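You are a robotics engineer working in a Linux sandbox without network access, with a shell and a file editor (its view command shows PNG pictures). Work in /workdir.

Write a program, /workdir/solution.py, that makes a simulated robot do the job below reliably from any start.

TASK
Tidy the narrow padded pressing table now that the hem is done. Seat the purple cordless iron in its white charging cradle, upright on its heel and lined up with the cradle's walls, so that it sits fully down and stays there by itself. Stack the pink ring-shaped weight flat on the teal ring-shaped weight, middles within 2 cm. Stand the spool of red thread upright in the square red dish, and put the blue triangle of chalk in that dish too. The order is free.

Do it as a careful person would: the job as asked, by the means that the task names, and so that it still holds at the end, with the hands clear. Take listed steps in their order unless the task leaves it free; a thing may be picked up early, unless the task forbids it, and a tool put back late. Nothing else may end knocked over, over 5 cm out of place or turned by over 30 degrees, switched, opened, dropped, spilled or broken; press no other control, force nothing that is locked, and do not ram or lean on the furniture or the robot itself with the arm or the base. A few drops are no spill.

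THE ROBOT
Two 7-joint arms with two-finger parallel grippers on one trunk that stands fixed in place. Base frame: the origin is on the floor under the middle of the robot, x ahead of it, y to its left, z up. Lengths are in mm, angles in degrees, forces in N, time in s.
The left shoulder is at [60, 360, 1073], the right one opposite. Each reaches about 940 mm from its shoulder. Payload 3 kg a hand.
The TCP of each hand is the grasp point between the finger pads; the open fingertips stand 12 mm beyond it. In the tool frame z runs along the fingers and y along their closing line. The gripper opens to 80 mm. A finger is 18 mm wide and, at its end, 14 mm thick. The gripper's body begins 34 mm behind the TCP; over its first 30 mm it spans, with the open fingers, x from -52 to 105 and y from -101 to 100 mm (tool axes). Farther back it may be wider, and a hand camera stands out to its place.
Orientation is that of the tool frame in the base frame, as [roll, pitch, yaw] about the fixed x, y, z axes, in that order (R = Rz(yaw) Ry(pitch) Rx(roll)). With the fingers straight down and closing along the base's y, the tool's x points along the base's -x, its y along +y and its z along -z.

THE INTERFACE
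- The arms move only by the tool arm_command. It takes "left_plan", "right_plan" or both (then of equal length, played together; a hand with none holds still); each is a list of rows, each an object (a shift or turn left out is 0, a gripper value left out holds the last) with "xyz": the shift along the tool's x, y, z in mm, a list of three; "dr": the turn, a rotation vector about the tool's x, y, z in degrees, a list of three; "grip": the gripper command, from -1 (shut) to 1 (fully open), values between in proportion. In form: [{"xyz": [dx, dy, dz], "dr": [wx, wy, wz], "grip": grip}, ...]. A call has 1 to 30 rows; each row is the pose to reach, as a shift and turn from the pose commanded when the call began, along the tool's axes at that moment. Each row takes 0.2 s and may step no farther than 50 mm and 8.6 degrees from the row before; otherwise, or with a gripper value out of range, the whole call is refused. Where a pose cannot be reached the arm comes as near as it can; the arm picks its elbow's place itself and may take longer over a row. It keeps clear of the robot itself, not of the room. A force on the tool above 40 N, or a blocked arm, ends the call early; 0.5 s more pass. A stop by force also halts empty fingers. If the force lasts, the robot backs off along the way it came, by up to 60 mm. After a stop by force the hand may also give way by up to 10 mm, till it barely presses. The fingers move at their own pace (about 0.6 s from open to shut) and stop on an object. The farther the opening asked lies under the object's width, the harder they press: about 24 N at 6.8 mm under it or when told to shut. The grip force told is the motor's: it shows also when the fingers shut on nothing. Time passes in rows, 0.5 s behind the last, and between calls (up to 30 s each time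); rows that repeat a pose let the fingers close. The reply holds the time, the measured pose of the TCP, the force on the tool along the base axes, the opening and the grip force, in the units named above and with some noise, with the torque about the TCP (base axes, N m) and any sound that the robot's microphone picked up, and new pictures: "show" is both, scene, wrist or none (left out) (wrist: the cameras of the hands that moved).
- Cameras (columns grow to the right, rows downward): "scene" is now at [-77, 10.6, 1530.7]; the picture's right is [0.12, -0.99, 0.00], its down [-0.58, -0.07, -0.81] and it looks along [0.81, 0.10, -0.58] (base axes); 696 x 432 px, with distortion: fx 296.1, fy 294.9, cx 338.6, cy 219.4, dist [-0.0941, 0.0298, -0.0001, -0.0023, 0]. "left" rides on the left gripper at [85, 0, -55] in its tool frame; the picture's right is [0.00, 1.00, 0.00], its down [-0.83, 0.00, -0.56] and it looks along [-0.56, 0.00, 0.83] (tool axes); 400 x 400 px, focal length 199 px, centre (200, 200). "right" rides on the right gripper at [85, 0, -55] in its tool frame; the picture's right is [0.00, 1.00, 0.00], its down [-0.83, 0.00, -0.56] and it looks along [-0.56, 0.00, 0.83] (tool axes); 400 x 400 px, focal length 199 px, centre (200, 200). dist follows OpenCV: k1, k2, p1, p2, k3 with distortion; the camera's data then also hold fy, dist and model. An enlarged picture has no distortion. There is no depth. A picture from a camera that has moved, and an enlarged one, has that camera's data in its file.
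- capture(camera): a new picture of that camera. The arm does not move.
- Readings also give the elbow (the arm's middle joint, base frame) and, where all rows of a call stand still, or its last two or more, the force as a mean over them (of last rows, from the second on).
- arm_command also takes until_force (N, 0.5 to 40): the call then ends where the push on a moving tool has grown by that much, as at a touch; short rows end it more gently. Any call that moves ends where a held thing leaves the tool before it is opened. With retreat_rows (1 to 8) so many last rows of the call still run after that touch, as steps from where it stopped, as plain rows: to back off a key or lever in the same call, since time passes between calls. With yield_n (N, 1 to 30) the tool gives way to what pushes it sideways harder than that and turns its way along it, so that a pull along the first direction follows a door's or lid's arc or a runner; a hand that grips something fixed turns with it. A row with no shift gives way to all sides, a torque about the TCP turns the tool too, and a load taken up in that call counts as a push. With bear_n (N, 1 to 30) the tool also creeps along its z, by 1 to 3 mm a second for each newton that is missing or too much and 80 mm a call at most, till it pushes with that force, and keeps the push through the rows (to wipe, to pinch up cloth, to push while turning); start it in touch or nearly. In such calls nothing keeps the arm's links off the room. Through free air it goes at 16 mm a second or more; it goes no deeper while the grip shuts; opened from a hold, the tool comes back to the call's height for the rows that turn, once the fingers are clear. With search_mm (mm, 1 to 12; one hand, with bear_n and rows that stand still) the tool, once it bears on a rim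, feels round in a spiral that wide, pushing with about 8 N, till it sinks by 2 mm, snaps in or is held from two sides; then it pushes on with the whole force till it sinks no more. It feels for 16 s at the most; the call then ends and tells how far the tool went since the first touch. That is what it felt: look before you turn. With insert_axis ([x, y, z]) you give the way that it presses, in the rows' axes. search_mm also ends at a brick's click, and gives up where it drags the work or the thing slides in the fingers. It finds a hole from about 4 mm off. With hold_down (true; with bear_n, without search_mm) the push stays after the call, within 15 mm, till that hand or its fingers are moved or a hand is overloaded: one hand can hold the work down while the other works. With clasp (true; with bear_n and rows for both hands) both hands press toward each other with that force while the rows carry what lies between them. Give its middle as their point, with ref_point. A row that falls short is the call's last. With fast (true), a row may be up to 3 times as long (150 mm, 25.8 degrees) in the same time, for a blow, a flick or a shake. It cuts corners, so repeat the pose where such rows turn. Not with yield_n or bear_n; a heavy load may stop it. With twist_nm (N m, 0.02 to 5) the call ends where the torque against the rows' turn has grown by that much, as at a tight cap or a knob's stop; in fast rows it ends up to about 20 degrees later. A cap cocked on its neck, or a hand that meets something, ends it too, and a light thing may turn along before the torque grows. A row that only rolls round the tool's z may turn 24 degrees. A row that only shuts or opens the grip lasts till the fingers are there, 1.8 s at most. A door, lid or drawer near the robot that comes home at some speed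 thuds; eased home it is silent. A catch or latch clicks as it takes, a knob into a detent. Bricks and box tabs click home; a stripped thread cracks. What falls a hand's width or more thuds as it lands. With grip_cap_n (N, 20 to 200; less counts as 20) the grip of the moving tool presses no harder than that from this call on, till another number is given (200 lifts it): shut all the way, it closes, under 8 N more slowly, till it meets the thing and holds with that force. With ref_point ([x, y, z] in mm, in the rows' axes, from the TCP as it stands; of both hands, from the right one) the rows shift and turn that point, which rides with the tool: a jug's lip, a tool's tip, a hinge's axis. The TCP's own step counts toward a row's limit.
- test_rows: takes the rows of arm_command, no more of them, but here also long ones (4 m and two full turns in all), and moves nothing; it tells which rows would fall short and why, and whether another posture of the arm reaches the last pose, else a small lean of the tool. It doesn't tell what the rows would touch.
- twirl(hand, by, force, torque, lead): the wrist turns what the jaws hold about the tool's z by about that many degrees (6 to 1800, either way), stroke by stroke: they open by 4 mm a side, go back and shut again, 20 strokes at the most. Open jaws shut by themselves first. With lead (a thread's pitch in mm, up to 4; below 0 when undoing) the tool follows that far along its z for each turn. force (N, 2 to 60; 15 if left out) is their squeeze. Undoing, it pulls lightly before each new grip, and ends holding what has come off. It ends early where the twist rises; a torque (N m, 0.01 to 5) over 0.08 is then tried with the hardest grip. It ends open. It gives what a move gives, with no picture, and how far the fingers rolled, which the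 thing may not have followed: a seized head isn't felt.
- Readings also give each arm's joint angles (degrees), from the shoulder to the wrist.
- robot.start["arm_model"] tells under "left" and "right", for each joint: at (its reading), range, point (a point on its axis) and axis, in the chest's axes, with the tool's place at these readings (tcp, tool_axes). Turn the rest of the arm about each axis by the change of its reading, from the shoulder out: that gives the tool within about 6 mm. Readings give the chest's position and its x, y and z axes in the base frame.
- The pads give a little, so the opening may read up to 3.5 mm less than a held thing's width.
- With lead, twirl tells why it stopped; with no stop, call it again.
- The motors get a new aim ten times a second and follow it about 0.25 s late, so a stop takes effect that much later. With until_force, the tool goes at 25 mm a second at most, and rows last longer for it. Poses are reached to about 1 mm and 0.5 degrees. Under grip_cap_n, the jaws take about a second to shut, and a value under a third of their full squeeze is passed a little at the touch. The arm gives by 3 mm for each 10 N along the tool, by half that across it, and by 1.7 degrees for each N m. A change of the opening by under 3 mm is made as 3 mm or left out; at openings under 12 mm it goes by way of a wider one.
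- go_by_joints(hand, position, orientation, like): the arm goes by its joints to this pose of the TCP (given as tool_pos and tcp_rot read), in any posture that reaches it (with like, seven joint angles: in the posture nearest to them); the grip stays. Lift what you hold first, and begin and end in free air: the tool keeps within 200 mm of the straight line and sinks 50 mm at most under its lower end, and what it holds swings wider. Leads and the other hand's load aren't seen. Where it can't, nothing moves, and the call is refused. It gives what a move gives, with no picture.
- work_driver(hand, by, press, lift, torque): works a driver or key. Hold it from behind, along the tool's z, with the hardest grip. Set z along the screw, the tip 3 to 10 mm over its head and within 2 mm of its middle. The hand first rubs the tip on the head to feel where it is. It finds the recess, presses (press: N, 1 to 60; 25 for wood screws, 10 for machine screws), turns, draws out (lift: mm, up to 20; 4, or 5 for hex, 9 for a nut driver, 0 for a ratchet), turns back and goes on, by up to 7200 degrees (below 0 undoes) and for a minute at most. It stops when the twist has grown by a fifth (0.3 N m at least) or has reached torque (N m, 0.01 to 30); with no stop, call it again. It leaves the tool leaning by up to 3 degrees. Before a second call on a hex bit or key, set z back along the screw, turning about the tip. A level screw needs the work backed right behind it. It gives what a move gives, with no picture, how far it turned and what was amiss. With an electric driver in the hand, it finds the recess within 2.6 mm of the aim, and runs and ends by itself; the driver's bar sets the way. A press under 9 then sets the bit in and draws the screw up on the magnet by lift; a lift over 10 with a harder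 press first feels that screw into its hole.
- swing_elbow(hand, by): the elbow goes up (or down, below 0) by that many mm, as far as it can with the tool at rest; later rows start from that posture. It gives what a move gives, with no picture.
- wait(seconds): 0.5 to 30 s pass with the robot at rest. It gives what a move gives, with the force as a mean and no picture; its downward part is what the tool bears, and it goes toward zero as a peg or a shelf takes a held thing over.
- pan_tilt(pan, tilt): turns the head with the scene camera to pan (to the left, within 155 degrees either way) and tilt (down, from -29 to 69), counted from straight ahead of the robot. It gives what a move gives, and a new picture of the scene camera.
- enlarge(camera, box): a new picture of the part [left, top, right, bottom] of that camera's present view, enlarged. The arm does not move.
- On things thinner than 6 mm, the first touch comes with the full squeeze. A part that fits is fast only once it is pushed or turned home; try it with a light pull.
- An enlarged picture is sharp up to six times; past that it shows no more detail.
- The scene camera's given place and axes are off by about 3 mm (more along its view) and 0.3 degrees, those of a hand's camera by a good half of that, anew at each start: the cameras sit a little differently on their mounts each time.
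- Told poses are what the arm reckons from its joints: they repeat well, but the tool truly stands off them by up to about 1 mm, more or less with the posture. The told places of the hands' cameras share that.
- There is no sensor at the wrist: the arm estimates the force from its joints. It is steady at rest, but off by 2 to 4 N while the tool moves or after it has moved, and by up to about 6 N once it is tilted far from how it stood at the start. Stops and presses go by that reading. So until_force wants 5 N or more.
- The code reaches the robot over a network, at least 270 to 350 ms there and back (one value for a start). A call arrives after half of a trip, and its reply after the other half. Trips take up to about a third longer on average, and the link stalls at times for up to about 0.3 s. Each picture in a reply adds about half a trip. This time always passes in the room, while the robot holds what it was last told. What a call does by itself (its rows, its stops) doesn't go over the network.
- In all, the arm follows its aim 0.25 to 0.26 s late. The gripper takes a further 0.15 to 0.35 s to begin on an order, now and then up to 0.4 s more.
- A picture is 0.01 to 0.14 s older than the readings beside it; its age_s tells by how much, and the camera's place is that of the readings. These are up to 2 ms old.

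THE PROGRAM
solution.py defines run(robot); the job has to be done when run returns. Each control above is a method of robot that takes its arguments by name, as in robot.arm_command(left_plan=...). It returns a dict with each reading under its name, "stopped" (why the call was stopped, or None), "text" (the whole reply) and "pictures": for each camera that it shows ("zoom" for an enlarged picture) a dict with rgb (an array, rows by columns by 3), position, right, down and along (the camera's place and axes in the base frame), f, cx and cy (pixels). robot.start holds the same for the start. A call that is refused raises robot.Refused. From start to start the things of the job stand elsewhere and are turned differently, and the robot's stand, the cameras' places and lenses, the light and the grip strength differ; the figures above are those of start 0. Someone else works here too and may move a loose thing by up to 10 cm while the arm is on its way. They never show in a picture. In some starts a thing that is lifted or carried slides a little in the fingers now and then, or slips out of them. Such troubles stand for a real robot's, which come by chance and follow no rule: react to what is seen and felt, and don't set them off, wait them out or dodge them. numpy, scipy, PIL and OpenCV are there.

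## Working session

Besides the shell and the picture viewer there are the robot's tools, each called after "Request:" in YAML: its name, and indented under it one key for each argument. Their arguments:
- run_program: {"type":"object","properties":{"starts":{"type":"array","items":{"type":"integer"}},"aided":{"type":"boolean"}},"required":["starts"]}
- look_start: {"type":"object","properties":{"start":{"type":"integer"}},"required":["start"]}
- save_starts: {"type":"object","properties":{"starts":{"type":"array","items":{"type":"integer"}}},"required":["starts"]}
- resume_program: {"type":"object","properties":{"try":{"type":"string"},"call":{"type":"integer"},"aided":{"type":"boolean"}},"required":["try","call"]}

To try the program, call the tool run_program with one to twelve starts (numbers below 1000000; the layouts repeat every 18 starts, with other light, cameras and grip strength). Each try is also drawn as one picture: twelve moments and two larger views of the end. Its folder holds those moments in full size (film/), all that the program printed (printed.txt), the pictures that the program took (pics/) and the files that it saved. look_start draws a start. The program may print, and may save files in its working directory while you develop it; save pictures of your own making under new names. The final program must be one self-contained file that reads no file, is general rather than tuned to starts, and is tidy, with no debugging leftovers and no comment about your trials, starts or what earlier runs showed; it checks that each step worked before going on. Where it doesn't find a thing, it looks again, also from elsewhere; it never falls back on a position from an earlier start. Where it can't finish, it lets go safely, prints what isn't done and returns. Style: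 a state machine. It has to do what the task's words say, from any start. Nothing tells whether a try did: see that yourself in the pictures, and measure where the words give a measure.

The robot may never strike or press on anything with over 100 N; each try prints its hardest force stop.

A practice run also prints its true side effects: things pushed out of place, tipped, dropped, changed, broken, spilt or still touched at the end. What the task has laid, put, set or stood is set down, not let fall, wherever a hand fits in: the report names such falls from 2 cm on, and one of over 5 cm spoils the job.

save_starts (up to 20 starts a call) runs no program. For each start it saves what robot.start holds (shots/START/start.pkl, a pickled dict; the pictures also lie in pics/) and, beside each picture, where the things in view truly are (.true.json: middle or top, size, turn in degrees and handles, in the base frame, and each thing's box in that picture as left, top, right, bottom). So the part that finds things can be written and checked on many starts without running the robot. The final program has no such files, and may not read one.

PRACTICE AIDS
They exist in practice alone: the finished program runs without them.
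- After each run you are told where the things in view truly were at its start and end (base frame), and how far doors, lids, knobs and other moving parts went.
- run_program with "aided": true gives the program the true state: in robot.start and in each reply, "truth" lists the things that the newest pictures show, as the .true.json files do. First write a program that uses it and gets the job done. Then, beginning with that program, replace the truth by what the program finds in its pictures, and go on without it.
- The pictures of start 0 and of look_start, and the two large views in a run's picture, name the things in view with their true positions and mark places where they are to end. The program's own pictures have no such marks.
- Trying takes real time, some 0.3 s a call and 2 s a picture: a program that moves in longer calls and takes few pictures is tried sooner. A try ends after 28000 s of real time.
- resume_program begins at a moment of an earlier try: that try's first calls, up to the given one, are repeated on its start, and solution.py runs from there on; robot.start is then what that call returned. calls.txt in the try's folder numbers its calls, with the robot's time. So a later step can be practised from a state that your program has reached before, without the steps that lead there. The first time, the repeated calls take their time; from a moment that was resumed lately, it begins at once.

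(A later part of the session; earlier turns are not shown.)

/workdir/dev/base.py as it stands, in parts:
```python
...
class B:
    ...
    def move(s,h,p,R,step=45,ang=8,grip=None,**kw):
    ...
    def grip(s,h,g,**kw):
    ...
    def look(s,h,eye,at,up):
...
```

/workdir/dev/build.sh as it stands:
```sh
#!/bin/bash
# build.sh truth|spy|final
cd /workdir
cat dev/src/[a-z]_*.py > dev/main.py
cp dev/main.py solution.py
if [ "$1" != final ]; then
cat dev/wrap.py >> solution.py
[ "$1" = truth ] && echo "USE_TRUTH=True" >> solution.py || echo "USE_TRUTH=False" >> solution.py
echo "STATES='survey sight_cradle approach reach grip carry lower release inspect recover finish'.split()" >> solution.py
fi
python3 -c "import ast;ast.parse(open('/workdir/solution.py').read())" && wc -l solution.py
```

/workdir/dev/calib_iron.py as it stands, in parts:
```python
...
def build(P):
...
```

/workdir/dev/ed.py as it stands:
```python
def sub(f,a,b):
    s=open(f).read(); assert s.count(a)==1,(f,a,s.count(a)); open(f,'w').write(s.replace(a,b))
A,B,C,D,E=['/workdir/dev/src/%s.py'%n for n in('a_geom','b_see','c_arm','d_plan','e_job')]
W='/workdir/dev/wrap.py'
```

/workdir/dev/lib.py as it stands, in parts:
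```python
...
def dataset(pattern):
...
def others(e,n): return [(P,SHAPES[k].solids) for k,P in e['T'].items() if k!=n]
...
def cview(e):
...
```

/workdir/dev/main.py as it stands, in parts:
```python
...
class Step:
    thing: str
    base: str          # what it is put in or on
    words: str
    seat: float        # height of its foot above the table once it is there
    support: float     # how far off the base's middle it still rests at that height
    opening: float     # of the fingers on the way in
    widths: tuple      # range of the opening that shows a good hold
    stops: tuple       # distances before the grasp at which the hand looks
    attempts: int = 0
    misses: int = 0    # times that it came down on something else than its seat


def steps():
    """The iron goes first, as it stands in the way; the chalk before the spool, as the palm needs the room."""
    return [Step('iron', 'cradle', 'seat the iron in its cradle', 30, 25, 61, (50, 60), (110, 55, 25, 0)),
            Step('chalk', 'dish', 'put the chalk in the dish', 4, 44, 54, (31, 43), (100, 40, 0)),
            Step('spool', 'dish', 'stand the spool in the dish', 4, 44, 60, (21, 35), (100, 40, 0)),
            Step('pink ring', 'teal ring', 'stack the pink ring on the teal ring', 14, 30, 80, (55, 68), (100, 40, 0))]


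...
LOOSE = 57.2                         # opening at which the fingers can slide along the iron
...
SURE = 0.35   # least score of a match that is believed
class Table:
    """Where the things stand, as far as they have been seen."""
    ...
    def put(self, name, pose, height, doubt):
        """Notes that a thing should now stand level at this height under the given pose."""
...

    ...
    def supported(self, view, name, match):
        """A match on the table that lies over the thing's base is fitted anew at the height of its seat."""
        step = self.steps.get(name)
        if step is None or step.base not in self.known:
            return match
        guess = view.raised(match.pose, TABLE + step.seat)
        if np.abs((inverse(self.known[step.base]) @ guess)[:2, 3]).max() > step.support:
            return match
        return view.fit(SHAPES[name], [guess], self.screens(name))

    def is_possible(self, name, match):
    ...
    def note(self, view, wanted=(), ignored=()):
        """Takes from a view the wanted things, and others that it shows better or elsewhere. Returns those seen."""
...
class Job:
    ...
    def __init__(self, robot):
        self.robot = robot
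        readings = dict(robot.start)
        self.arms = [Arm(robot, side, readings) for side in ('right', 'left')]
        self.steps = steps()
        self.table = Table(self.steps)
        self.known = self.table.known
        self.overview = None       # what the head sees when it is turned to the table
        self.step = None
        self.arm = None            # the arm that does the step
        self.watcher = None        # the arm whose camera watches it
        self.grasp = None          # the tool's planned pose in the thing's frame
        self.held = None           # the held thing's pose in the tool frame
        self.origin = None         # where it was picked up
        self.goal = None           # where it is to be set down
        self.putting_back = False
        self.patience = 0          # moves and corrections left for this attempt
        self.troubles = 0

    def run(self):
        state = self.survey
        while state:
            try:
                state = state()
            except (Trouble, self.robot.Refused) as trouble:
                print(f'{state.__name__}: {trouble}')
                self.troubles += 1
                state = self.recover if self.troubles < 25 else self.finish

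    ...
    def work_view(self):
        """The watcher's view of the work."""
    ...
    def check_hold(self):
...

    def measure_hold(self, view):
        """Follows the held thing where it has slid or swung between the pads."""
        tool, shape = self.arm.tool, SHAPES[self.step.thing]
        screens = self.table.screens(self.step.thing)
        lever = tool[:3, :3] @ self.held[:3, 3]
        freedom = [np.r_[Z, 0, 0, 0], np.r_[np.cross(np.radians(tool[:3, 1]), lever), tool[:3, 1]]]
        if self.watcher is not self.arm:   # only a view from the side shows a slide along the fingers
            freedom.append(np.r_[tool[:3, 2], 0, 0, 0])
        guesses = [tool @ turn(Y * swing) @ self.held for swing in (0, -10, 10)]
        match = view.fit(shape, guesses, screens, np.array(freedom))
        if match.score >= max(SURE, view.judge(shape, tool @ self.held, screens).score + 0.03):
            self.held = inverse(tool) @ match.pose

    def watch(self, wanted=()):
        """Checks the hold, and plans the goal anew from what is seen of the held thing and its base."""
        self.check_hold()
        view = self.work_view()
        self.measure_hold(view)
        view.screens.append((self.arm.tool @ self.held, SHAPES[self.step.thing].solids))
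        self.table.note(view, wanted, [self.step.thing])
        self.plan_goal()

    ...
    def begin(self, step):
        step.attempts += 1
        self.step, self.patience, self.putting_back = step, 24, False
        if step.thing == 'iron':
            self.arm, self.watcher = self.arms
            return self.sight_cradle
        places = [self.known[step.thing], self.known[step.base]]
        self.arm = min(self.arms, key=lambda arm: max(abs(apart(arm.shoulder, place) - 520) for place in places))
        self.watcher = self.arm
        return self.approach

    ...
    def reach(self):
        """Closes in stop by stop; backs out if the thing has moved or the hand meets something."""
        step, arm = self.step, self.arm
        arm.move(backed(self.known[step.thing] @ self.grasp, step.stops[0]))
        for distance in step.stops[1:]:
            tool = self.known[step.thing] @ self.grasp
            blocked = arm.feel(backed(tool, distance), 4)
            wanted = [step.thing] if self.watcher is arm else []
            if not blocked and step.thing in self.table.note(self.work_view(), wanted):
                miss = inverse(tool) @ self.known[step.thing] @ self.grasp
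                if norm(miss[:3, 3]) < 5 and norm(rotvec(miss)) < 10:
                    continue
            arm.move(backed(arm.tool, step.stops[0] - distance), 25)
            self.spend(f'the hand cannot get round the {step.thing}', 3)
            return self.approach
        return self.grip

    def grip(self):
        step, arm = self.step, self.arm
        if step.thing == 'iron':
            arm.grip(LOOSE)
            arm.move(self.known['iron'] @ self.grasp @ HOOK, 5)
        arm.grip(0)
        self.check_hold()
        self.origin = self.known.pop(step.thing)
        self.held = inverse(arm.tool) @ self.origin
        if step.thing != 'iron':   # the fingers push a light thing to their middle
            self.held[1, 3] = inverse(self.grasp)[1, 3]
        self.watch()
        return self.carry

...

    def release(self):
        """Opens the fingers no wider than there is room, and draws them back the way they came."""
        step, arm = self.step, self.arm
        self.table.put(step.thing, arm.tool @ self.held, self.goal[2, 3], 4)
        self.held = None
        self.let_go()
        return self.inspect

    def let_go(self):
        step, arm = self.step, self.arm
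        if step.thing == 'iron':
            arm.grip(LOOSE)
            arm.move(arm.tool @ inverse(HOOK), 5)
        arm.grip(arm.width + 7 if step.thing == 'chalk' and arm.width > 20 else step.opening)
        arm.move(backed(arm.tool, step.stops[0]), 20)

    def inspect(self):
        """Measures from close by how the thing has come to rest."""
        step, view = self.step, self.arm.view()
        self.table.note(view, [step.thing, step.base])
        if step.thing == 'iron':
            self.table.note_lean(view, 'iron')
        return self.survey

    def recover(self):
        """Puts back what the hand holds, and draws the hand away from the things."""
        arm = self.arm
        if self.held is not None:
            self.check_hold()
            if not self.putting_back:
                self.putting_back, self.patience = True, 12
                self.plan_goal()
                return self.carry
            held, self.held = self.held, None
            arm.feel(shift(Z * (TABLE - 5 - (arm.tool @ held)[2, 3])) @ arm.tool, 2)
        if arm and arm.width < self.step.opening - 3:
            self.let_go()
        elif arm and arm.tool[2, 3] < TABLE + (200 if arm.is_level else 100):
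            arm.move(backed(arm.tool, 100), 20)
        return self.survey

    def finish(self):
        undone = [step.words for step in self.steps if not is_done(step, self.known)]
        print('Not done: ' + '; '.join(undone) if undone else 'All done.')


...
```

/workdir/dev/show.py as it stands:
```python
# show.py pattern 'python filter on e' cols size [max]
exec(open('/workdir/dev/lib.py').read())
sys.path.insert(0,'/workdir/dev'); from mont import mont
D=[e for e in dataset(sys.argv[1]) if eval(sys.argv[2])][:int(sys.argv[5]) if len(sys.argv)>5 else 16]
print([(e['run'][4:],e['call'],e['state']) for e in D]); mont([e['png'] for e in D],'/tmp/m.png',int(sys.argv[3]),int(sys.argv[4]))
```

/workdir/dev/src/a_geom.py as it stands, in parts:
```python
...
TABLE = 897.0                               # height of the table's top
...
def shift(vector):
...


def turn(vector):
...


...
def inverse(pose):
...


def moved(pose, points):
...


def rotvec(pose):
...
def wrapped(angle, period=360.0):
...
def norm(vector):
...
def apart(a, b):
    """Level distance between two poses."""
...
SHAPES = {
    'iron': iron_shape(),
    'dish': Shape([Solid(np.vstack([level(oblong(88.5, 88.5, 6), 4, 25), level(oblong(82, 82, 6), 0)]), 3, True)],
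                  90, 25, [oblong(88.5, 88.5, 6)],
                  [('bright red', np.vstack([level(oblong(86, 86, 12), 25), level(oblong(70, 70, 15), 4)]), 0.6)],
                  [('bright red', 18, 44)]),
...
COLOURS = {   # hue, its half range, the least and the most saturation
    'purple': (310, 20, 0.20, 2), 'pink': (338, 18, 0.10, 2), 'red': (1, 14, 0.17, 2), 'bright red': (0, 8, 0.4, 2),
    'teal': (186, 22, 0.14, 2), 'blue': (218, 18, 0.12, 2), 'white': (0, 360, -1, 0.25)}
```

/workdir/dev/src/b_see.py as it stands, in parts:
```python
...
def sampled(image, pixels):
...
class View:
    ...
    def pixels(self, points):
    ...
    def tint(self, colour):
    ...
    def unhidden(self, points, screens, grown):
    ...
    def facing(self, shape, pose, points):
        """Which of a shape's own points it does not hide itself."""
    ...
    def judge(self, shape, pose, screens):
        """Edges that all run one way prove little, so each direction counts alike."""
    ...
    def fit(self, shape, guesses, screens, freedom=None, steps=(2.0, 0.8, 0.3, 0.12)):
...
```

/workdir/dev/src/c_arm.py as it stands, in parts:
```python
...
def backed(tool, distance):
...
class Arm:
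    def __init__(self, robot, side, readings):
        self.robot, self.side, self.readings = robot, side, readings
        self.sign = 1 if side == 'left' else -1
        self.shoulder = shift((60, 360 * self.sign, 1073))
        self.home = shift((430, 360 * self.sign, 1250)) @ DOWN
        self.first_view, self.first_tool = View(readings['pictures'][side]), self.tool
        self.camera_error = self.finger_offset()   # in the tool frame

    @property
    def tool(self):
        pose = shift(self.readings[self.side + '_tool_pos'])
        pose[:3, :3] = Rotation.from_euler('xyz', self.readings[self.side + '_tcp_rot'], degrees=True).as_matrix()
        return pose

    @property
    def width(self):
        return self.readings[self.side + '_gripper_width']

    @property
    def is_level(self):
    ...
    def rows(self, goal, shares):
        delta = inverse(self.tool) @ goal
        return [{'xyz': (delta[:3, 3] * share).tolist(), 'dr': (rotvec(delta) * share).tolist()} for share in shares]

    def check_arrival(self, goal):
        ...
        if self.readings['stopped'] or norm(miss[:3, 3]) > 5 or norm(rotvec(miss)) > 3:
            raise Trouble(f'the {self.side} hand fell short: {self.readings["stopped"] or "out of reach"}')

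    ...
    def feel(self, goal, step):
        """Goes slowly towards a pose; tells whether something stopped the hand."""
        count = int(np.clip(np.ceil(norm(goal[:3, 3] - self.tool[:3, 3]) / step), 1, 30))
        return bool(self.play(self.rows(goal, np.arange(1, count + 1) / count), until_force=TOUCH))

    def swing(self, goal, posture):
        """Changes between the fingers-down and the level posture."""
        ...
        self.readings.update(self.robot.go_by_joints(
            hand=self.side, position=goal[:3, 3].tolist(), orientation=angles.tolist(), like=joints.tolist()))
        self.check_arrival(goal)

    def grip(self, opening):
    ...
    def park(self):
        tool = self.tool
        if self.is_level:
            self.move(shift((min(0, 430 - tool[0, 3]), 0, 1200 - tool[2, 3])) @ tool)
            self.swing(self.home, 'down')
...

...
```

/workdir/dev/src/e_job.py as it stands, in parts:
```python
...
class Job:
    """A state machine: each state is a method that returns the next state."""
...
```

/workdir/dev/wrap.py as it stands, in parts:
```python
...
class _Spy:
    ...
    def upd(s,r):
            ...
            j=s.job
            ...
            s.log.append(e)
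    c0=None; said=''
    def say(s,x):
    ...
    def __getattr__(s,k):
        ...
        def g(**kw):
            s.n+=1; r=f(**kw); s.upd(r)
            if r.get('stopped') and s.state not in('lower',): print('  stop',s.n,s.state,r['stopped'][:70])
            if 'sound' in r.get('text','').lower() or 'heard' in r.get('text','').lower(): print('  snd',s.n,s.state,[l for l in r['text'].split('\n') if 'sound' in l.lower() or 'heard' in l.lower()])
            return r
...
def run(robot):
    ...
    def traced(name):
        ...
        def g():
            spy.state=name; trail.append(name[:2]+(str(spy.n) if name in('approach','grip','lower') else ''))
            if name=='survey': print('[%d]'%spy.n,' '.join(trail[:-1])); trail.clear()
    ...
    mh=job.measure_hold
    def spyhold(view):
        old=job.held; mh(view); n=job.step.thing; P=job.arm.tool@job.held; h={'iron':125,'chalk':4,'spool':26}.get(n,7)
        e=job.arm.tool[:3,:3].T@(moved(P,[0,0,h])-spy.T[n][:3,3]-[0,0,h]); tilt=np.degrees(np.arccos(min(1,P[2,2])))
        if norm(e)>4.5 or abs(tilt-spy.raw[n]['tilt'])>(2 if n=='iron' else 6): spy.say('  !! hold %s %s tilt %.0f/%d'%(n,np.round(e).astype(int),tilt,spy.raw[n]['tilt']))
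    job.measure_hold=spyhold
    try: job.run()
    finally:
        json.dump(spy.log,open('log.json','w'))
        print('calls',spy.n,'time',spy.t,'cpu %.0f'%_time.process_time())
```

```bash
cd /workdir && python3 - <<'E'
exec(open('/workdir/dev/ed.py').read())
# ---- arm: remember the posture
sub(C,'''        self.first_view, self.first_tool =''','''        self.posture = 'down'
        self.first_view, self.first_tool =''')
sub(C,'''    @property
    def is_level(self):
        return self.tool[2, 0] > 0.7

''','')
sub(C,'''orientation=angles.tolist(), like=joints.tolist()))
''','''orientation=angles.tolist(), like=joints.tolist()))
        self.posture = posture
''')
sub(C,"        if self.is_level:\n","        if self.posture == 'level':\n")
sub(C,'''or "out of reach"}')''','''or f"by {norm(miss[:3, 3]):.0f} mm"}')''')
# ---- hold
a=open(E).read(); i=a.index('    def measure_hold'); j=a.index('    def watch')
open(E,'w').write(a[:i]+'''    def refit_hold(self, view, shifts, axis):
        """Fits the held thing anew, free to slide along some of the tool's axes and to turn about one."""
        tool, shape = self.arm.tool, SHAPES[self.step.thing]
        screens = self.table.screens(self.step.thing)
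        twists = [(way, 0 * way) for way in shifts] + [(np.cross(np.radians(axis), self.held[:3, 3]), axis)]
        guesses = [tool @ turn(axis * angle) @ self.held for angle in (0, -8, 8)]
        match = view.fit(shape, guesses, screens, (np.array(twists) @ tool[:3, :3].T).reshape(-1, 6))
        if match.score >= max(SURE, view.judge(shape, tool @ self.held, screens).score + 0.03):
            self.held = inverse(tool) @ match.pose

    def measure_hold(self):
        """Follows the held thing where it has slid or swung between the pads. Returns the view of the work."""
        self.check_hold()
        if self.watcher is not self.arm:   # a lean towards one pad shows only along the fingers
            self.refit_hold(self.arm.view(), [], Z)
        view = self.work_view()
        self.refit_hold(view, [X, Z], Y)
        return view

'''+a[j:])
sub(E,'''        self.check_hold()
        view = self.work_view()
        self.measure_hold(view)
''','''        view = self.measure_hold()
''')
sub(E,'''        self.check_hold()
        self.measure_hold(self.work_view())
''','''        self.measure_hold()
''')
# ---- reach
sub(E,'''            wanted = [step.thing] if self.watcher is arm else []
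            if not blocked and step.thing in self.table.note(self.work_view(), wanted):
''','''            if self.watcher is arm:   # closing on nothing does no harm, so the thing need not show between the fingers
                self.table.note(arm.view(), [step.thing])
            else:
                blocked |= not any(step.thing in self.table.note(look()) for look in (self.work_view, arm.view))
            if not blocked:
''')
# ---- release, withdraw, recover
a=open(E).read(); i=a.index('    def release'); j=a.index('    def inspect')
open(E,'w').write(a[:i]+'''    def release(self):
        """Opens the fingers no wider than there is room."""
        step, arm = self.step, self.arm
        self.table.put(step.thing, arm.tool @ self.held, self.goal[2, 3], 4)
        self.held = None
        arm.grip(min(arm.width + step.slack, step.opening))
        return self.withdraw

    def withdraw(self):
        """Draws the hand clear of the thing: straight up, or out of the iron's loop the way it went in."""
        step, arm = self.step, self.arm
        if arm.posture == 'down':
            arm.move(shift(Z * max(0, TABLE + 125 - arm.tool[2, 3])) @ arm.tool, 20)
        elif apart(arm.tool, self.known['iron']) < 90:
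            entry = backed(self.known['iron'] @ self.grasp, 3)
            if arm.tool[2, 3] > entry[2, 3] + 12 and apart(arm.tool, entry) < 20:
                arm.creep(entry)
            arm.grip(step.opening)
            arm.creep(backed(entry, 50))
            arm.move(backed(entry, step.stops[0]), 20)
        return self.inspect

'''+a[j:])
a=open(E).read(); i=a.index('    def recover'); j=a.index('    def finish')
open(E,'w').write(a[:i]+'''    def recover(self):
        """Puts back what the hand holds, or else sets it down where it is; an empty hand looks before it leaves."""
        arm = self.arm
        if arm is None:
            return self.survey
        if self.held is None:
            self.table.note(arm.view())
            return self.withdraw
        self.check_hold()
        if not self.putting_back:
            self.putting_back, self.patience = True, 12
            self.watch()
            return self.carry
        arm.feel(shift(Z * (TABLE - 5 - (arm.tool @ self.held)[2, 3])) @ arm.tool, 2)
        self.goal = arm.tool @ self.held
        return self.release

'''+a[j:])
sub(E,"state = self.recover if self.troubles < 25 else self.finish","state = self.recover if self.troubles < 6 else self.finish")
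sub(E,"        self.troubles = 0\n","        self.troubles = 0          # met in this attempt\n")
sub(E,"self.step, self.patience, self.putting_back = step, 24, False","self.step, self.patience, self.troubles, self.putting_back = step, 24, 0, False")
sub(E,"            arm.grip(LOOSE)\n            arm.move(self.known","            arm.grip(LOOSE)\n            arm.move(self.known")
sub(C,'''    def swing(self''','''    def creep(self, goal):
        """Goes slowly to a pose past things that it should not touch."""
        self.feel(goal, 4)
        self.check_arrival(goal)

    def swing(self''')
sub(C,"count = int(np.clip(np.ceil(norm(goal[:3, 3] - self.tool[:3, 3]) / step), 1, 30))","delta = inverse(self.tool) @ goal\n        count = int(np.clip(np.ceil(max(norm(delta[:3, 3]) / step, norm(rotvec(delta)) / 4)), 1, 30))")
sub(D,"    widths: tuple ","    slack: float       # by which they open to let go\n    widths: tuple ")
sub(D,"30, 25, 61, (50","30, 25, 61, 3.2, (50"); sub(D,"4, 44, 54, (31","4, 44, 54, 7, (31"); sub(D,"4, 44, 60, (21","4, 44, 60, 25, (21"); sub(D,"14, 30, 80, (55","14, 30, 80, 20, (55")
# ---- spy
sub(W,'''    def spyhold(view):
        old=job.held; mh(view);''','''    def spyhold():
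        old=job.held; view=mh();''')
sub(W,"    job.measure_hold=spyhold","        return view\n    job.measure_hold=spyhold")
sub(W,"            s.n+=1; r=f(**kw); s.upd(r)\n","""            s.n+=1; r=f(**kw); s.upd(r)
            if 'right_force' in r and s.job and s.job.arm: d=s.job.arm.side; s.F.append([s.n,s.state,k]+[r[d+x] for x in('_tool_pos','_tcp_rot','_force','_wrist_torque','_gripper_width','_finger_force')]+[r.get('stopped')])
""")
sub(W,"    c0=None; said=''","    c0=None; said=''; F=[]")
sub(W,"        json.dump(spy.log,open('log.json','w'))\n","        json.dump(spy.log,open('log.json','w')); open('forces.txt','w').write('\\n'.join(' '.join(map(str,x)) for x in spy.F))\n")
sub('/workdir/dev/build.sh','lower release inspect','lower release withdraw inspect')
sub(W,"trail.append(name[:2]+","trail.append(name[:3 if name[0]=='r' else 2]+")
E
dev/build.sh spy; python3 --version
```

```text
1168 solution.py
Python 3.13.15
```

Request:
run_program:
  starts: [41,36,23,35]
  aided: true

```text
start 41: the program ran to its end; ended at 278 s after 140 calls; force stops 0; side effects: none; picture: runs/019_start41/film.png
truly, at the start (base frame, mm): cordless iron middle [606.0, -5.0, 1022.0], turned -87.0 degrees; iron charging base top [799.0, 110.0, 927.0], turned -87.0 degrees; pattern weight middle [452.0, 153.0, 904.0], turned -160.0 degrees; pattern weight middle [665.0, 119.0, 904.0], turned 146.0 degrees; thread spool middle [503.0, -43.0, 923.0], turned 55.0 degrees; red sorting dish middle [408.0, 26.0, 909.0], turned 87.0 degrees; tailors chalk middle [346.0, 123.0, 901.0], turned -26.0 degrees; cordless iron heat dial middle [607.0, -20.0, 982.0], turned to 0.0 degrees (shut 0.0, open 180.0); door magnet middle [850.0, -340.0, 1240.0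], turned -87.0 degrees; iron charging base middle [799.0, 110.0, 919.0], turned -87.0 degrees; thimble middle [339.0, -58.0, 909.0], turned -87.0 degrees
truly, at the end (base frame, mm): cordless iron middle [799.0, 105.0, 1052.0], turned -88.0 degrees; iron charging base top [799.0, 110.0, 927.0], turned -87.0 degrees; pattern weight middle [664.0, 118.0, 918.0], turned -166.0 degrees; pattern weight middle [665.0, 119.0, 904.0], turned 146.0 degrees; thread spool middle [426.0, 42.0, 927.0], turned 56.0 degrees; red sorting dish middle [408.0, 26.0, 909.0], turned 87.0 degrees; tailors chalk middle [393.0, 27.0, 905.0], turned -5.0 degrees; door magnet middle [850.0, -340.0, 1240.0], turned -87.0 degrees
truly, parts that move: cordless iron heat dial turns from 0 (shut) to 180 (open) degrees: 0 at the start, 0 to 0 on the way, 0 at the end; right leaf's pull-out prop slides from 0 (shut) to 160 (open) mm: 0 at the start, 0 to 0 on the way, 0 at the end; left locker left door turns from 0 (shut) to 100 (open) degrees: 0 at the start, 0 to 0 on the way, 0 at the end; right table leaf turns from 0 (shut) to 90 (open) degrees: -0 at the start, -0 to -0 on the way, -0 at the end; left table leaf turns from 0 (shut) to 90 (open) degrees: -0 at the start, -0 to -0 on the way, -0 at the end; treadle top right drawer slides from 0 (shut) to 240 (open) mm: 0 at the start, 0 to 0 on the way, 0 at the end
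[0] 
  !! hold iron [-6  0 -1] tilt 1/0 grip 24
[43] si ap9 rea gr19 ca ca ca ca lo33 rel wi in
  stop 60 carry stopped in row 4 (right hand): the held thing left the tool; the comma
carry: the chalk is not in the fingers (opening 20 mm)
  ## moved chalk [346.0, 124.0, 945.0] -26.0 -> [355.0, 104.0, 901.0] -21.0 tilt 0 in recover
[63] ap47 rea gr55 ca ca rec wi in
  ## in hand chalk [-0. -0.  2.] tilt 0 w 37 lower 82
[85] ap65 rea gr73 ca ca ca lo79 rel wi in
  ## moved spool [503.0, -43.0, 923.0] 55.0 -> [583.0, -44.0, 923.0] 58.0 tilt 0 in reach
[115] ap87 rea ap94 rea gr101 ca ca ca ca lo109 rel wi in
  ## in hand pink ring [ 0. -0.  3.] tilt 0 w 64 carry 130
[138] ap117 rea gr124 ca ca ca ca lo132 rel wi in
All done.
calls 140 time 277.3 cpu 35

start 36: the program ran to its end; ended at 240 s after 132 calls; force stops 0; side effects: none; picture: runs/019_start36/film.png
truly, at the start (base frame, mm): cordless iron middle [677.0, -66.0, 1022.0], turned -91.0 degrees; iron charging base top [879.0, 33.0, 927.0], turned -91.0 degrees; pattern weight middle [561.0, 80.0, 904.0], turned -91.0 degrees; pattern weight middle [712.0, 105.0, 904.0], turned 83.0 degrees; thread spool middle [599.0, -84.0, 923.0], turned 6.0 degrees; red sorting dish middle [434.0, 25.0, 909.0], turned 125.0 degrees; tailors chalk middle [547.0, -8.0, 901.0], turned -161.0 degrees; cordless iron heat dial middle [677.0, -80.0, 982.0], turned to 0.0 degrees (shut 0.0, open 180.0); thimble middle [406.0, -96.0, 909.0], turned -91.0 degrees
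truly, at the end (base frame, mm): cordless iron middle [877.0, 31.0, 1052.0], turned -92.0 degrees; iron charging base top [879.0, 33.0, 927.0], turned -91.0 degrees; pattern weight middle [712.0, 105.0, 918.0], turned -91.0 degrees; pattern weight middle [712.0, 105.0, 904.0], turned 83.0 degrees; thread spool middle [430.0, 3.0, 927.0], turned 4.0 degrees; red sorting dish middle [434.0, 26.0, 909.0], turned 125.0 degrees; tailors chalk middle [447.0, 34.0, 905.0], turned -145.0 degrees; thimble middle [406.0, -96.0, 909.0], turned -91.0 degrees
truly, parts that move: cordless iron heat dial turns from 0 (shut) to 180 (open) degrees: 0 at the start, 0 to 0 on the way, 0 at the end; left leaf's pull-out prop slides from 0 (shut) to 160 (open) mm: 0 at the start, 0 to 0 on the way, 0 at the end; right leaf's pull-out prop slides from 0 (shut) to 160 (open) mm: 0 at the start, 0 to 0 on the way, 0 at the end; right table leaf turns from 0 (shut) to 90 (open) degrees: -0 at the start, -0 to -0 on the way, -0 at the end; left table leaf turns from 0 (shut) to 90 (open) degrees: -0 at the start, -0 to -0 on the way, -0 at the end; treadle top right drawer slides from 0 (shut) to 240 (open) mm: 0 at the start, 0 to 0 on the way, 0 at the end
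[0] 
  !! hold iron [-1 -1  4] tilt 0/1 carry 36
  stop 42 withdraw stopped in row 3 (right hand): the force on the tool changed by as muc
withdraw: the right hand fell short: stopped in row 3 (right hand): the force on the tool changed by as much as was asked; the commanded pose now lies on the row's line, as far along as the tool got
  ## moved iron [878.0, 33.0, 1052.0] -91.0 -> [877.0, 30.0, 1052.0] -92.0 tilt 0 in recover
  stop 44 withdraw stopped in row 5 (right hand): the force on the tool changed by as muc
withdraw: the right hand fell short: stopped in row 5 (right hand): the force on the tool changed by as much as was asked; the commanded pose now lies on the row's line, as far along as the tool got
[49] si ap9 rea gr19 ca ca ca ca ca lo36 rel wi rec wi rec wi in
  ## moved chalk [547.0, -8.0, 901.0] -161.0 -> [552.0, -83.0, 901.0] -158.0 tilt 0 in reach
[83] ap53 rea ap60 rea gr67 ca ca ca ca ca lo77 rel wi in
[107] ap85 rea gr93 ca ca ca ca lo101 rel wi in
  unseen pink ring reach 116
  !! hold pink ring [ 3  0 -5] tilt 0/0 grip 118
  !! hold pink ring [ 2  0 -5] tilt 0/0 carry 122
  !! hold pink ring [ 4  0 -5] tilt 0/0 carry 124
  !! hold pink ring [ 2  1 -5] tilt 0/0 lower 127
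[130] ap109 rea gr116 ca ca ca ca lo124 rel wi in
All done.
calls 132 time 239.8 cpu 29

start 23: the program ran to its end; ended at 271 s after 131 calls; force stops 0; side effects: none; picture: runs/019_start23/film.png
truly, at the start (base frame, mm): cordless iron middle [606.0, -5.0, 1022.0], turned -87.0 degrees; iron charging base top [799.0, 110.0, 927.0], turned -87.0 degrees; pattern weight middle [452.0, 153.0, 904.0], turned -160.0 degrees; pattern weight middle [665.0, 119.0, 904.0], turned 146.0 degrees; thread spool middle [503.0, -43.0, 923.0], turned 55.0 degrees; red sorting dish middle [408.0, 26.0, 909.0], turned 87.0 degrees; tailors chalk middle [346.0, 123.0, 901.0], turned -26.0 degrees; cordless iron heat dial middle [607.0, -20.0, 982.0], turned to 0.0 degrees (shut 0.0, open 180.0); door magnet middle [850.0, -340.0, 1240.0], turned -87.0 degrees; iron charging base middle [799.0, 110.0, 919.0], turned -87.0 degrees; thimble middle [339.0, -58.0, 909.0], turned -87.0 degrees
truly, at the end (base frame, mm): cordless iron middle [799.0, 107.0, 1052.0], turned -88.0 degrees; iron charging base top [799.0, 110.0, 927.0], turned -87.0 degrees; pattern weight middle [666.0, 119.0, 918.0], turned -170.0 degrees; pattern weight middle [665.0, 119.0, 904.0], turned 146.0 degrees; thread spool middle [425.0, 42.0, 927.0], turned 56.0 degrees; red sorting dish middle [407.0, 26.0, 909.0], turned 87.0 degrees; tailors chalk middle [393.0, 27.0, 905.0], turned -7.0 degrees; door magnet middle [850.0, -340.0, 1240.0], turned -87.0 degrees
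truly, parts that move: cordless iron heat dial turns from 0 (shut) to 180 (open) degrees: 0 at the start, 0 to 0 on the way, 0 at the end; left leaf's pull-out prop slides from 0 (shut) to 160 (open) mm: 0 at the start, 0 to 0 on the way, 0 at the end; right leaf's pull-out prop slides from 0 (shut) to 160 (open) mm: 0 at the start, 0 to 0 on the way, 0 at the end; left table leaf turns from 0 (shut) to 90 (open) degrees: -0 at the start, -0 to -0 on the way, -0 at the end; treadle top right drawer slides from 0 (shut) to 240 (open) mm: 0 at the start, 0 to 0 on the way, 0 at the end; right table leaf turns from 0 (shut) to 90 (open) degrees: -0 at the start, -0 to -0 on the way, -0 at the end
[0] 
  stop 39 withdraw stopped in row 3 (right hand): the force on the tool changed by as muc
withdraw: the right hand fell short: stopped in row 3 (right hand): the force on the tool changed by as much as was asked; the commanded pose now lies on the row's line, as far along as the tool got
  ## moved iron [799.0, 109.0, 1053.0] -87.0 -> [799.0, 105.0, 1052.0] -88.0 tilt 0 in recover
[45] si ap9 rea gr19 ca ca ca ca lo33 rel wi rec wi in
  unseen chalk survey 50
  unseen chalk survey 51
  unseen chalk survey 53
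  unseen chalk approach 59
approach: the hand does not see the chalk
  unseen chalk inspect 62
[62] ap56 rec wi in
[84] ap65 rea gr72 ca ca ca lo78 rel wi in
[106] ap86 rea gr94 ca ca ca lo100 rel wi in
[129] ap108 rea gr115 ca ca ca ca lo123 rel wi in
All done.
calls 131 time 270.3 cpu 47

start 35: the program ran to its end; ended at 221 s after 120 calls; force stops 0; side effects: none; picture: runs/019_start35/film.png
truly, at the start (base frame, mm): cordless iron middle [621.0, -80.0, 1022.0], turned -87.0 degrees; iron charging base top [816.0, 33.0, 927.0], turned -87.0 degrees; pattern weight middle [565.0, 52.0, 904.0], turned 72.0 degrees; pattern weight middle [677.0, 69.0, 904.0], turned -98.0 degrees; thread spool middle [537.0, -60.0, 923.0], turned -9.0 degrees; red sorting dish middle [378.0, -29.0, 909.0], turned -87.0 degrees; tailors chalk middle [341.0, 94.0, 901.0], turned -69.0 degrees; cordless iron heat dial middle [622.0, -95.0, 982.0], turned to 0.0 degrees (shut 0.0, open 180.0); thimble middle [353.0, -131.0, 909.0], turned -87.0 degrees
truly, at the end (base frame, mm): cordless iron middle [815.0, 28.0, 1052.0], turned -87.0 degrees; iron charging base top [816.0, 33.0, 927.0], turned -87.0 degrees; pattern weight middle [681.0, 69.0, 918.0], turned 67.0 degrees; pattern weight middle [677.0, 69.0, 904.0], turned -98.0 degrees; thread spool middle [361.0, -49.0, 927.0], turned 3.0 degrees; red sorting dish middle [378.0, -29.0, 909.0], turned -87.0 degrees; tailors chalk middle [396.0, -23.0, 905.0], turned -59.0 degrees; thimble middle [353.0, -131.0, 909.0], turned -87.0 degrees; door magnet middle [862.0, -417.0, 1240.0], turned -87.0 degrees
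truly, parts that move: cordless iron heat dial turns from 0 (shut) to 180 (open) degrees: 0 at the start, 0 to 0 on the way, 0 at the end; left leaf's pull-out prop slides from 0 (shut) to 160 (open) mm: 0 at the start, 0 to 0 on the way, 0 at the end; right leaf's pull-out prop slides from 0 (shut) to 160 (open) mm: 0 at the start, 0 to 0 on the way, 0 at the end; left table leaf turns from 0 (shut) to 90 (open) degrees: -0 at the start, -0 to -0 on the way, -0 at the end; treadle top right drawer slides from 0 (shut) to 240 (open) mm: 0 at the start, 0 to 0 on the way, 0 at the end; right table leaf turns from 0 (shut) to 90 (open) degrees: -0 at the start, -0 to -0 on the way, -0 at the end
[0] 
  !! hold iron [3 1 3] tilt 0/0 carry 33
[43] si ap9 rea gr19 ca ca ca ca lo33 rel wi in
[69] ap47 rea gr55 ca ca ca ca lo63 rel wi in
  ## moved spool [537.0, -60.0, 923.0] -9.0 -> [469.0, -7.0, 923.0] -7.0 tilt 0 in reach
[97] ap71 rea ap78 rea gr85 ca ca ca lo91 rel wi in
[118] ap99 rea gr106 ca ca ca lo112 rel wi in
All done.
calls 120 time 220.9 cpu 27
```

```bash
cd /workdir && for s in 23 36 41; do echo start $s; grep -v "capture\|enlarge" runs/019_start$s/forces.txt | awk '$1>=18 && $1<=49' | grep -v survey | sed 's/arm_command //; s/stopped in row/STOP/' | cut -c1-135; done
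```

```text
start 23
18 reach [591.2, 16.3, 1017.2] [-180.0, -82.2, 3.7] [4.3, 2.9, -3.7] [-0.11, -0.32, -0.47] 61.1 0.1 None
20 grip [591.0, 15.5, 1016.9] [-180.0, -82.2, 3.7] [5.0, 3.4, -3.0] [-0.17, -0.17, -0.5] 57.0 0.1 None
21 grip [593.7, 16.7, 1037.4] [177.5, -89.8, 6.3] [6.2, 2.9, -4.2] [-0.08, -0.31, -0.47] 57.0 0.0 None
22 grip [593.9, 15.8, 1037.3] [-147.8, -89.7, -28.8] [6.7, 1.6, -3.5] [-0.06, -0.35, -0.51] 54.1 31.8 None
25 carry [594.5, 16.0, 1098.9] [-170.9, -89.7, -5.6] [7.3, 3.3, -13.4] [0.1, -0.35, -0.59] 54.1 31.9 None
28 carry [706.2, 82.4, 1098.1] [-164.6, -89.4, -12.1] [5.7, 1.7, -13.2] [0.16, -0.16, -0.41] 54.1 32.1 None
31 carry [787.2, 129.3, 1099.5] [-145.9, -89.5, -31.0] [6.1, 2.3, -12.9] [0.13, -0.22, -0.25] 54.1 31.9 None
34 lower [786.2, 130.7, 1099.7] [107.6, -89.4, 75.5] [6.7, 3.1, -13.0] [0.15, -0.23, -0.42] 54.1 31.7 None
35 lower [787.1, 130.3, 1067.9] [97.6, -88.9, 85.0] [6.2, 3.3, -10.8] [0.19, -0.17, -0.46] 54.1 32.2 STOP 25 (right hand): the force on
38 release [787.3, 129.2, 1068.8] [96.5, -89.0, 86.0] [7.1, 0.9, -3.8] [0.11, -0.43, -0.49] 57.3 1.2 None
39 withdraw [786.9, 128.1, 1068.0] [134.4, -88.4, 48.3] [5.4, 0.3, -4.0] [0.13, -0.06, -0.5] 57.3 1.5 STOP 3 (right hand): the force on
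41 withdraw [784.0, 129.8, 1047.3] [-179.9, -82.1, 3.0] [5.8, 1.6, -3.0] [-0.01, -0.29, -0.51] 57.3 0.7 None
42 withdraw [784.0, 129.8, 1046.1] [-179.6, -82.1, 2.8] [5.7, 1.5, -2.8] [-0.06, -0.3, -0.36] 61.1 0.0 None
43 withdraw [734.7, 127.8, 1055.6] [-179.8, -82.1, 2.5] [6.1, 2.7, -3.3] [-0.11, -0.22, -0.37] 61.1 0.0 None
44 withdraw [674.9, 124.0, 1062.3] [-179.8, -82.1, 2.5] [5.6, 3.1, -2.9] [0.04, -0.03, -0.66] 61.1 0.0 None
start 36
18 reach [664.6, -41.9, 1016.4] [-179.4, -82.0, -3.1] [-0.8, 1.5, 0.2] [-0.05, -0.05, -0.17] 61.0 0.0 None
20 grip [664.3, -41.4, 1016.8] [-179.3, -82.0, -3.6] [0.2, 1.3, 0.4] [-0.04, -0.07, -0.19] 57.1 0.1 None
21 grip [666.6, -41.1, 1036.8] [-101.7, -89.9, -80.6] [-2.0, 1.9, -3.7] [0.16, -0.2, -0.4] 57.1 0.0 None
22 grip [666.6, -41.2, 1037.4] [-81.6, -89.6, -100.9] [-1.2, 3.7, -1.1] [0.43, -0.18, -0.29] 54.0 35.5 None
25 carry [666.7, -41.9, 1096.3] [-115.2, -89.9, -67.3] [0.2, 2.2, -9.3] [0.21, 0.06, -0.53] 54.0 34.9 None
28 carry [783.6, 14.6, 1096.3] [33.0, -89.8, 144.8] [-1.0, 0.9, -8.7] [0.13, 0.05, -0.29] 54.0 34.8 None
31 carry [871.0, 56.1, 1096.5] [-79.6, -89.7, -101.8] [-1.5, 0.5, -10.1] [0.18, -0.04, -0.17] 54.0 34.7 None
34 carry [866.7, 55.2, 1096.2] [5.7, -89.6, 172.9] [-1.0, 1.4, -9.7] [0.18, 0.18, -0.26] 54.0 35.5 None
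37 lower [866.8, 55.2, 1096.3] [3.7, -89.6, 174.9] [-1.1, 1.4, -9.8] [0.19, 0.17, -0.25] 54.0 35.0 None
38 lower [866.7, 56.0, 1067.7] [-31.1, -89.4, -150.3] [0.3, 2.5, -6.1] [0.24, 0.08, -0.31] 54.0 34.8 STOP 23 (right hand): the force on
41 release [865.9, 55.2, 1068.4] [-24.7, -89.3, -156.7] [0.8, 0.1, 0.3] [0.13, -0.05, -0.36] 57.4 0.6 None
42 withdraw [865.9, 55.4, 1067.7] [174.1, -88.6, 4.3] [-0.2, 0.1, -1.8] [0.19, -0.11, -0.49] 57.4 0.7 STOP 3 (right hand): the force on
44 withdraw [866.2, 56.2, 1058.2] [-177.4, -84.1, -4.2] [-1.1, 1.1, -0.4] [0.08, -0.09, -0.33] 57.1 0.5 STOP 5 (right hand): the force 
46 withdraw [866.2, 56.4, 1058.7] [-177.6, -83.6, -4.0] [0.0, 2.0, 0.1] [0.1, -0.11, -0.34] 61.2 0.1 None
47 withdraw [816.3, 58.7, 1054.7] [-178.6, -81.9, -2.8] [0.3, 0.3, 0.7] [0.35, -0.01, -0.09] 61.2 0.1 None
48 withdraw [756.7, 59.8, 1062.8] [178.5, -82.1, -0.3] [0.6, 1.7, 0.7] [0.16, 0.06, -0.27] 61.2 0.1 None
start 41
18 reach [593.4, 15.5, 1017.3] [179.8, -81.9, 2.2] [1.7, -0.8, 2.2] [-0.31, 0.53, 0.32] 61.0 0.1 None
20 grip [593.4, 15.4, 1017.3] [180.0, -81.9, 2.6] [0.8, -0.4, 2.4] [-0.35, 0.58, 0.24] 57.0 0.2 None
21 grip [596.2, 15.3, 1036.7] [-133.0, -90.0, -45.1] [1.4, -1.0, -2.9] [-0.16, 0.42, 0.04] 57.0 0.6 None
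22 grip [596.1, 14.9, 1037.3] [-105.9, -90.0, -72.4] [1.3, -3.0, 1.4] [-0.42, 0.55, 0.01] 54.0 31.3 None
25 carry [596.5, 15.3, 1103.9] [-11.2, -90.0, -166.9] [1.1, -1.1, -8.9] [-0.16, 0.27, 0.15] 54.0 31.1 None
28 carry [708.8, 80.2, 1102.9] [39.2, -90.0, 142.9] [1.7, -1.7, -8.3] [-0.19, 0.51, 0.35] 54.0 31.2 None
31 carry [788.1, 128.6, 1102.8] [15.7, -89.8, 167.7] [0.7, -2.3, -9.1] [-0.38, 0.29, 0.31] 54.0 31.1 None
34 lower [788.8, 128.5, 1103.3] [33.5, -89.6, 149.3] [0.8, -2.2, -7.3] [-0.34, 0.45, 0.3] 54.0 30.1 None
35 lower [788.3, 127.8, 1067.2] [10.2, -89.8, 172.6] [2.1, -1.3, -4.7] [-0.2, 0.39, 0.31] 54.0 31.0 STOP 29 (right hand): the force on 
38 release [788.1, 128.0, 1067.6] [23.6, -89.7, 159.2] [1.2, -1.0, 4.0] [-0.38, 0.41, 0.28] 57.4 0.0 None
39 withdraw [782.8, 127.7, 1046.9] [-178.0, -82.1, 1.7] [0.6, -2.5, 1.1] [-0.25, 0.45, 0.3] 57.4 0.5 None
40 withdraw [782.8, 127.7, 1047.2] [-177.9, -81.6, 1.6] [0.6, -0.8, 1.7] [-0.33, 0.48, 0.12] 61.0 0.0 None
41 withdraw [733.1, 125.6, 1054.2] [178.5, -82.2, 4.3] [2.1, -1.2, 0.5] [-0.46, 0.32, 0.33] 61.0 0.0 None
42 withdraw [674.7, 121.3, 1062.5] [179.4, -82.0, 4.0] [1.1, -1.6, 1.7] [-0.3, 0.5, 0.45] 61.0 0.0 None
48 approach [343.2, 123.9, 1012.7] [179.6, 0.2, 152.6] [0.4, -0.8, 0.8] [-0.12, 0.06, 0.15] 61.0 0.1 None
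49 approach [343.3, 123.7, 1012.8] [179.6, 0.2, 152.6] [0.4, -0.8, 0.8] [-0.13, 0.07, 0.15] 54.0 0.0 None
```

```bash
cd /workdir && python3 dev/show.py '019_start[23]*' "e['cam']=='right' and e.get('thing')=='iron' and e['state'] in('grip','lower','recover') and e['run']!='019_start35'" 4 330 8
```

```text
[('start23', 23, 'grip'), ('start23', 36, 'lower'), ('start23', 40, 'recover'), ('start36', 23, 'grip'), ('start36', 39, 'lower'), ('start36', 43, 'recover'), ('start36', 45, 'recover')]
```

View /tmp/m.png

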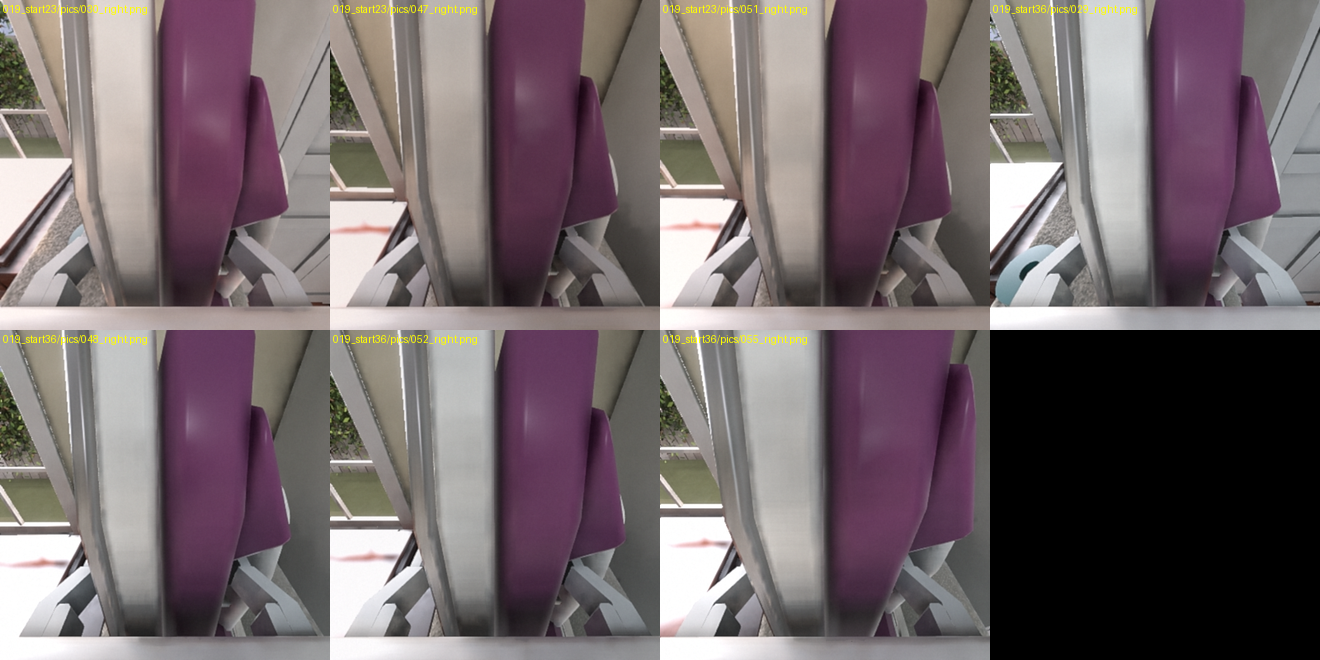

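```bash
cd /workdir && cat > dev/evalhold.py <<'E'
exec(open('/workdir/dev/case.py').read().split('if __name__')[0]); exec(open('/workdir/dev/src/e_job.py').read())
from types import SimpleNamespace as NS
rng=np.random.default_rng(0); R={}
for e in dataset(sys.argv[1]):
    if e.get('held') is None or e['state'] not in('grip','carry','lower'): continue
    n=e['thing']
    if len(sys.argv)>2 and n not in sys.argv[2:]: continue
    v=cview(e); t=Table(steps()); t.known.update(e['known']); H=inverse(e['tool'])@e['T'][n]; roll=n=='iron' and e['own']
    c=np.array([0,0,SHAPES[n].top/2])
    for k in range(3):
        P=np.eye(4) if k==0 else turn(Z*rng.uniform(-8,8)) if roll else shift([rng.uniform(-6,6),0,rng.uniform(-6,6)])@turn(Y*rng.uniform(-6,6))
        j=NS(arm=NS(tool=e['tool']),step=NS(thing=n),table=t,held=P@H)
        Job.refit_hold(j,v,*(([],Z) if roll else ([X,Z],Y)))
        d=moved(j.held,c)-moved(H,c); a=rotvec(j.held@inverse(H))[2 if roll else 1]
        R.setdefault((n+' roll'*roll,k>0),[]).append([d[0],d[2],a,v.judge(SHAPES[n],e['tool']@j.held,t.screens(n)).score,e['raw'][n]['tilt'],int(e['run'].split('start')[1]),e['call']])
np.set_printoptions(suppress=True,linewidth=200)
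for k,r in sorted(R.items()):
    r=np.array(r); w=r[np.argmax(np.hypot(r[:,0],r[:,1])+np.abs(r[:,2])*('iron' in k[0]))]
    print(k,len(r),'mean',r[:,:4].mean(0).round(2),'sd',r[:,:3].std(0).round(1),'minscore %.2f'%r[:,3].min(),'worst',w.round(1))
E
python3 dev/evalhold.py '019*'
```

```text
Traceback (most recent call last):
  File "/workdir/dev/evalhold.py", line 15, in <module>
    R.setdefault((n+' roll'*roll,k>0),[]).append([d[0],d[2],a,v.judge(SHAPES[n],e['tool']@j.held,t.screens(n)).score,e['raw'][n]['tilt'],int(e['run'].split('start')[1]),e['call']])
                    ~~~~~~~^~~~~
TypeError: can't multiply sequence by non-int of type 'numpy.bool'
```

```bash
cd /workdir && python3 dev/case.py 019_start36 116 'pink ring' 019_start23 50 chalk 019_start23 59 chalk && cat > dev/hues.py <<'E'
exec(open('/workdir/dev/case.py').read().split('if __name__')[0])
R={}
for e in dataset(sys.argv[1]):
    v=cview(e)
    for n,T in e['T'].items():
        if n not in e['inview']: continue
        S=SHAPES[n]; scr=others(e,n)
        for colour,skin,needed in S.skins:
            p=moved(T,skin[v.facing(S,T,skin)]); p=p[v.unhidden(p,scr,1.0)]
            if len(p)<12 or not e['hand']: continue
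            px=v.pixels(p)[None]; hsv=sampled(v.rgb,px); hsv=cv2.cvtColor(hsv/255,cv2.COLOR_RGB2HSV)[0]
            R.setdefault((n,colour,needed),[]).append([np.median(wrapped(hsv[:,0]-COLOURS[colour][0])),np.median(hsv[:,1]),sampled(v.tint(colour),px).mean(),int(e['run'].split('start')[1]),e['call']])
np.set_printoptions(suppress=True,linewidth=200)
for k,r in R.items():
    r=np.array(r); print(k,len(r),'dhue',np.percentile(r[:,0],[1,50,99]).round(),'sat',np.percentile(r[:,1],[1,10,50,99]).round(2),'share',np.percentile(r[:,2],[1,5,50]).round(2),r[np.argsort(r[:,2])[:2],3:].astype(int).tolist())
E
python3 dev/hues.py '019*'
```

```text
019_start36 116 pink ring reach dist 110 | true: 0.71 v1.00 [-0.3  0.7  0.   0. ] | stayed: 0.70 v1.00 [-0.3  0.8  0.   0. ] | chosen: 0.70 v1.00 [-0.3  0.8  0.   0. ]Traceback (most recent call last):
  File "/workdir/dev/case.py", line 14, in <module>
    print(run,call,n,e['state'],'dist %.0f'%norm(v.eye-T[:3,3]),'| true:',f(tm),'| stayed:',f(v.fit(S,[t.known[n]],scr)) if n in t.known else '-','| chosen:',f(m))
                                                                                                                                                              ~^^^
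  File "/workdir/dev/case.py", line 12, in <lambda>
    f=lambda m:'%.2f v%.2f %s'%(m.score,m.visible,err(n,m.pose,T).round(1))
                                                  ~~~^^^^^^^^^^^^
  File "<string>", line 37, in err
ValueError: matmul: Input operand 1 does not have enough dimensions (has 0, gufunc core with signature (n?,k),(k,m?)->(n?,m?) requires 1)
python3.13: can't open file '/workdir/dev/hues.py': [Errno 2] No such file or directory
```

```bash
cd /workdir && sed -i "s/roll=n=='iron' and e\['own'\]/roll=bool(n=='iron' and e['own'])/" dev/evalhold.py && python3 dev/evalhold.py '019*'
```

```text
('chalk', False) 21 mean [ 1.86 -2.05  2.01  0.67] sd [2.3 1.9 2.7] minscore 0.57 worst [ 7.7 -5.3 -0.6  0.6  0.  36.  80. ]
('chalk', True) 42 mean [ 1.31 -1.98  2.16  0.67] sd [3.8 2.4 3.4] minscore 0.51 worst [-14.2   6.    8.9   0.5   3.   23.   81. ]
('iron', False) 21 mean [0.68 0.99 0.05 0.62] sd [2.1 1.  0.5] minscore 0.48 worst [-6.8 -0.7  1.1  0.5  0.  41.  24. ]
('iron', True) 42 mean [0.88 1.1  0.09 0.62] sd [1.8 1.  0.5] minscore 0.48 worst [-7.  -0.7  1.2  0.5  0.  41.  24. ]
('iron roll', False) 21 mean [0.3  0.   0.06 0.42] sd [0.4 0.  0.6] minscore 0.29 worst [ 0.6  0.   1.9  0.4  0.  23.  23. ]
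('iron roll', True) 42 mean [ 0.19  0.   -0.2   0.43] sd [0.7 0.  0.8] minscore 0.16 worst [ 1.1  0.  -2.8  0.2  0.  41.  32. ]
('pink ring', False) 19 mean [-0.61 -0.36 -0.15  0.67] sd [0.5 0.4 0.2] minscore 0.62 worst [ -1.5  -0.   -0.5   0.7   0.   41.  135. ]
('pink ring', True) 38 mean [-0.65 -0.51 -0.11  0.68] sd [0.5 0.4 0.4] minscore 0.59 worst [  1.3  -1.2   1.3   0.6   0.   41.  132. ]
('spool', False) 18 mean [-0.39 -0.04  0.02  0.57] sd [0.6 0.2 0.2] minscore 0.40 worst [ -1.5   0.1   0.    0.6   0.   23.  103. ]
('spool', True) 36 mean [-1.38  0.32 -0.22  0.57] sd [1.6 0.7 0.8] minscore 0.41 worst [ -7.6   3.2  -2.2   0.5   0.   36.  101. ]
```

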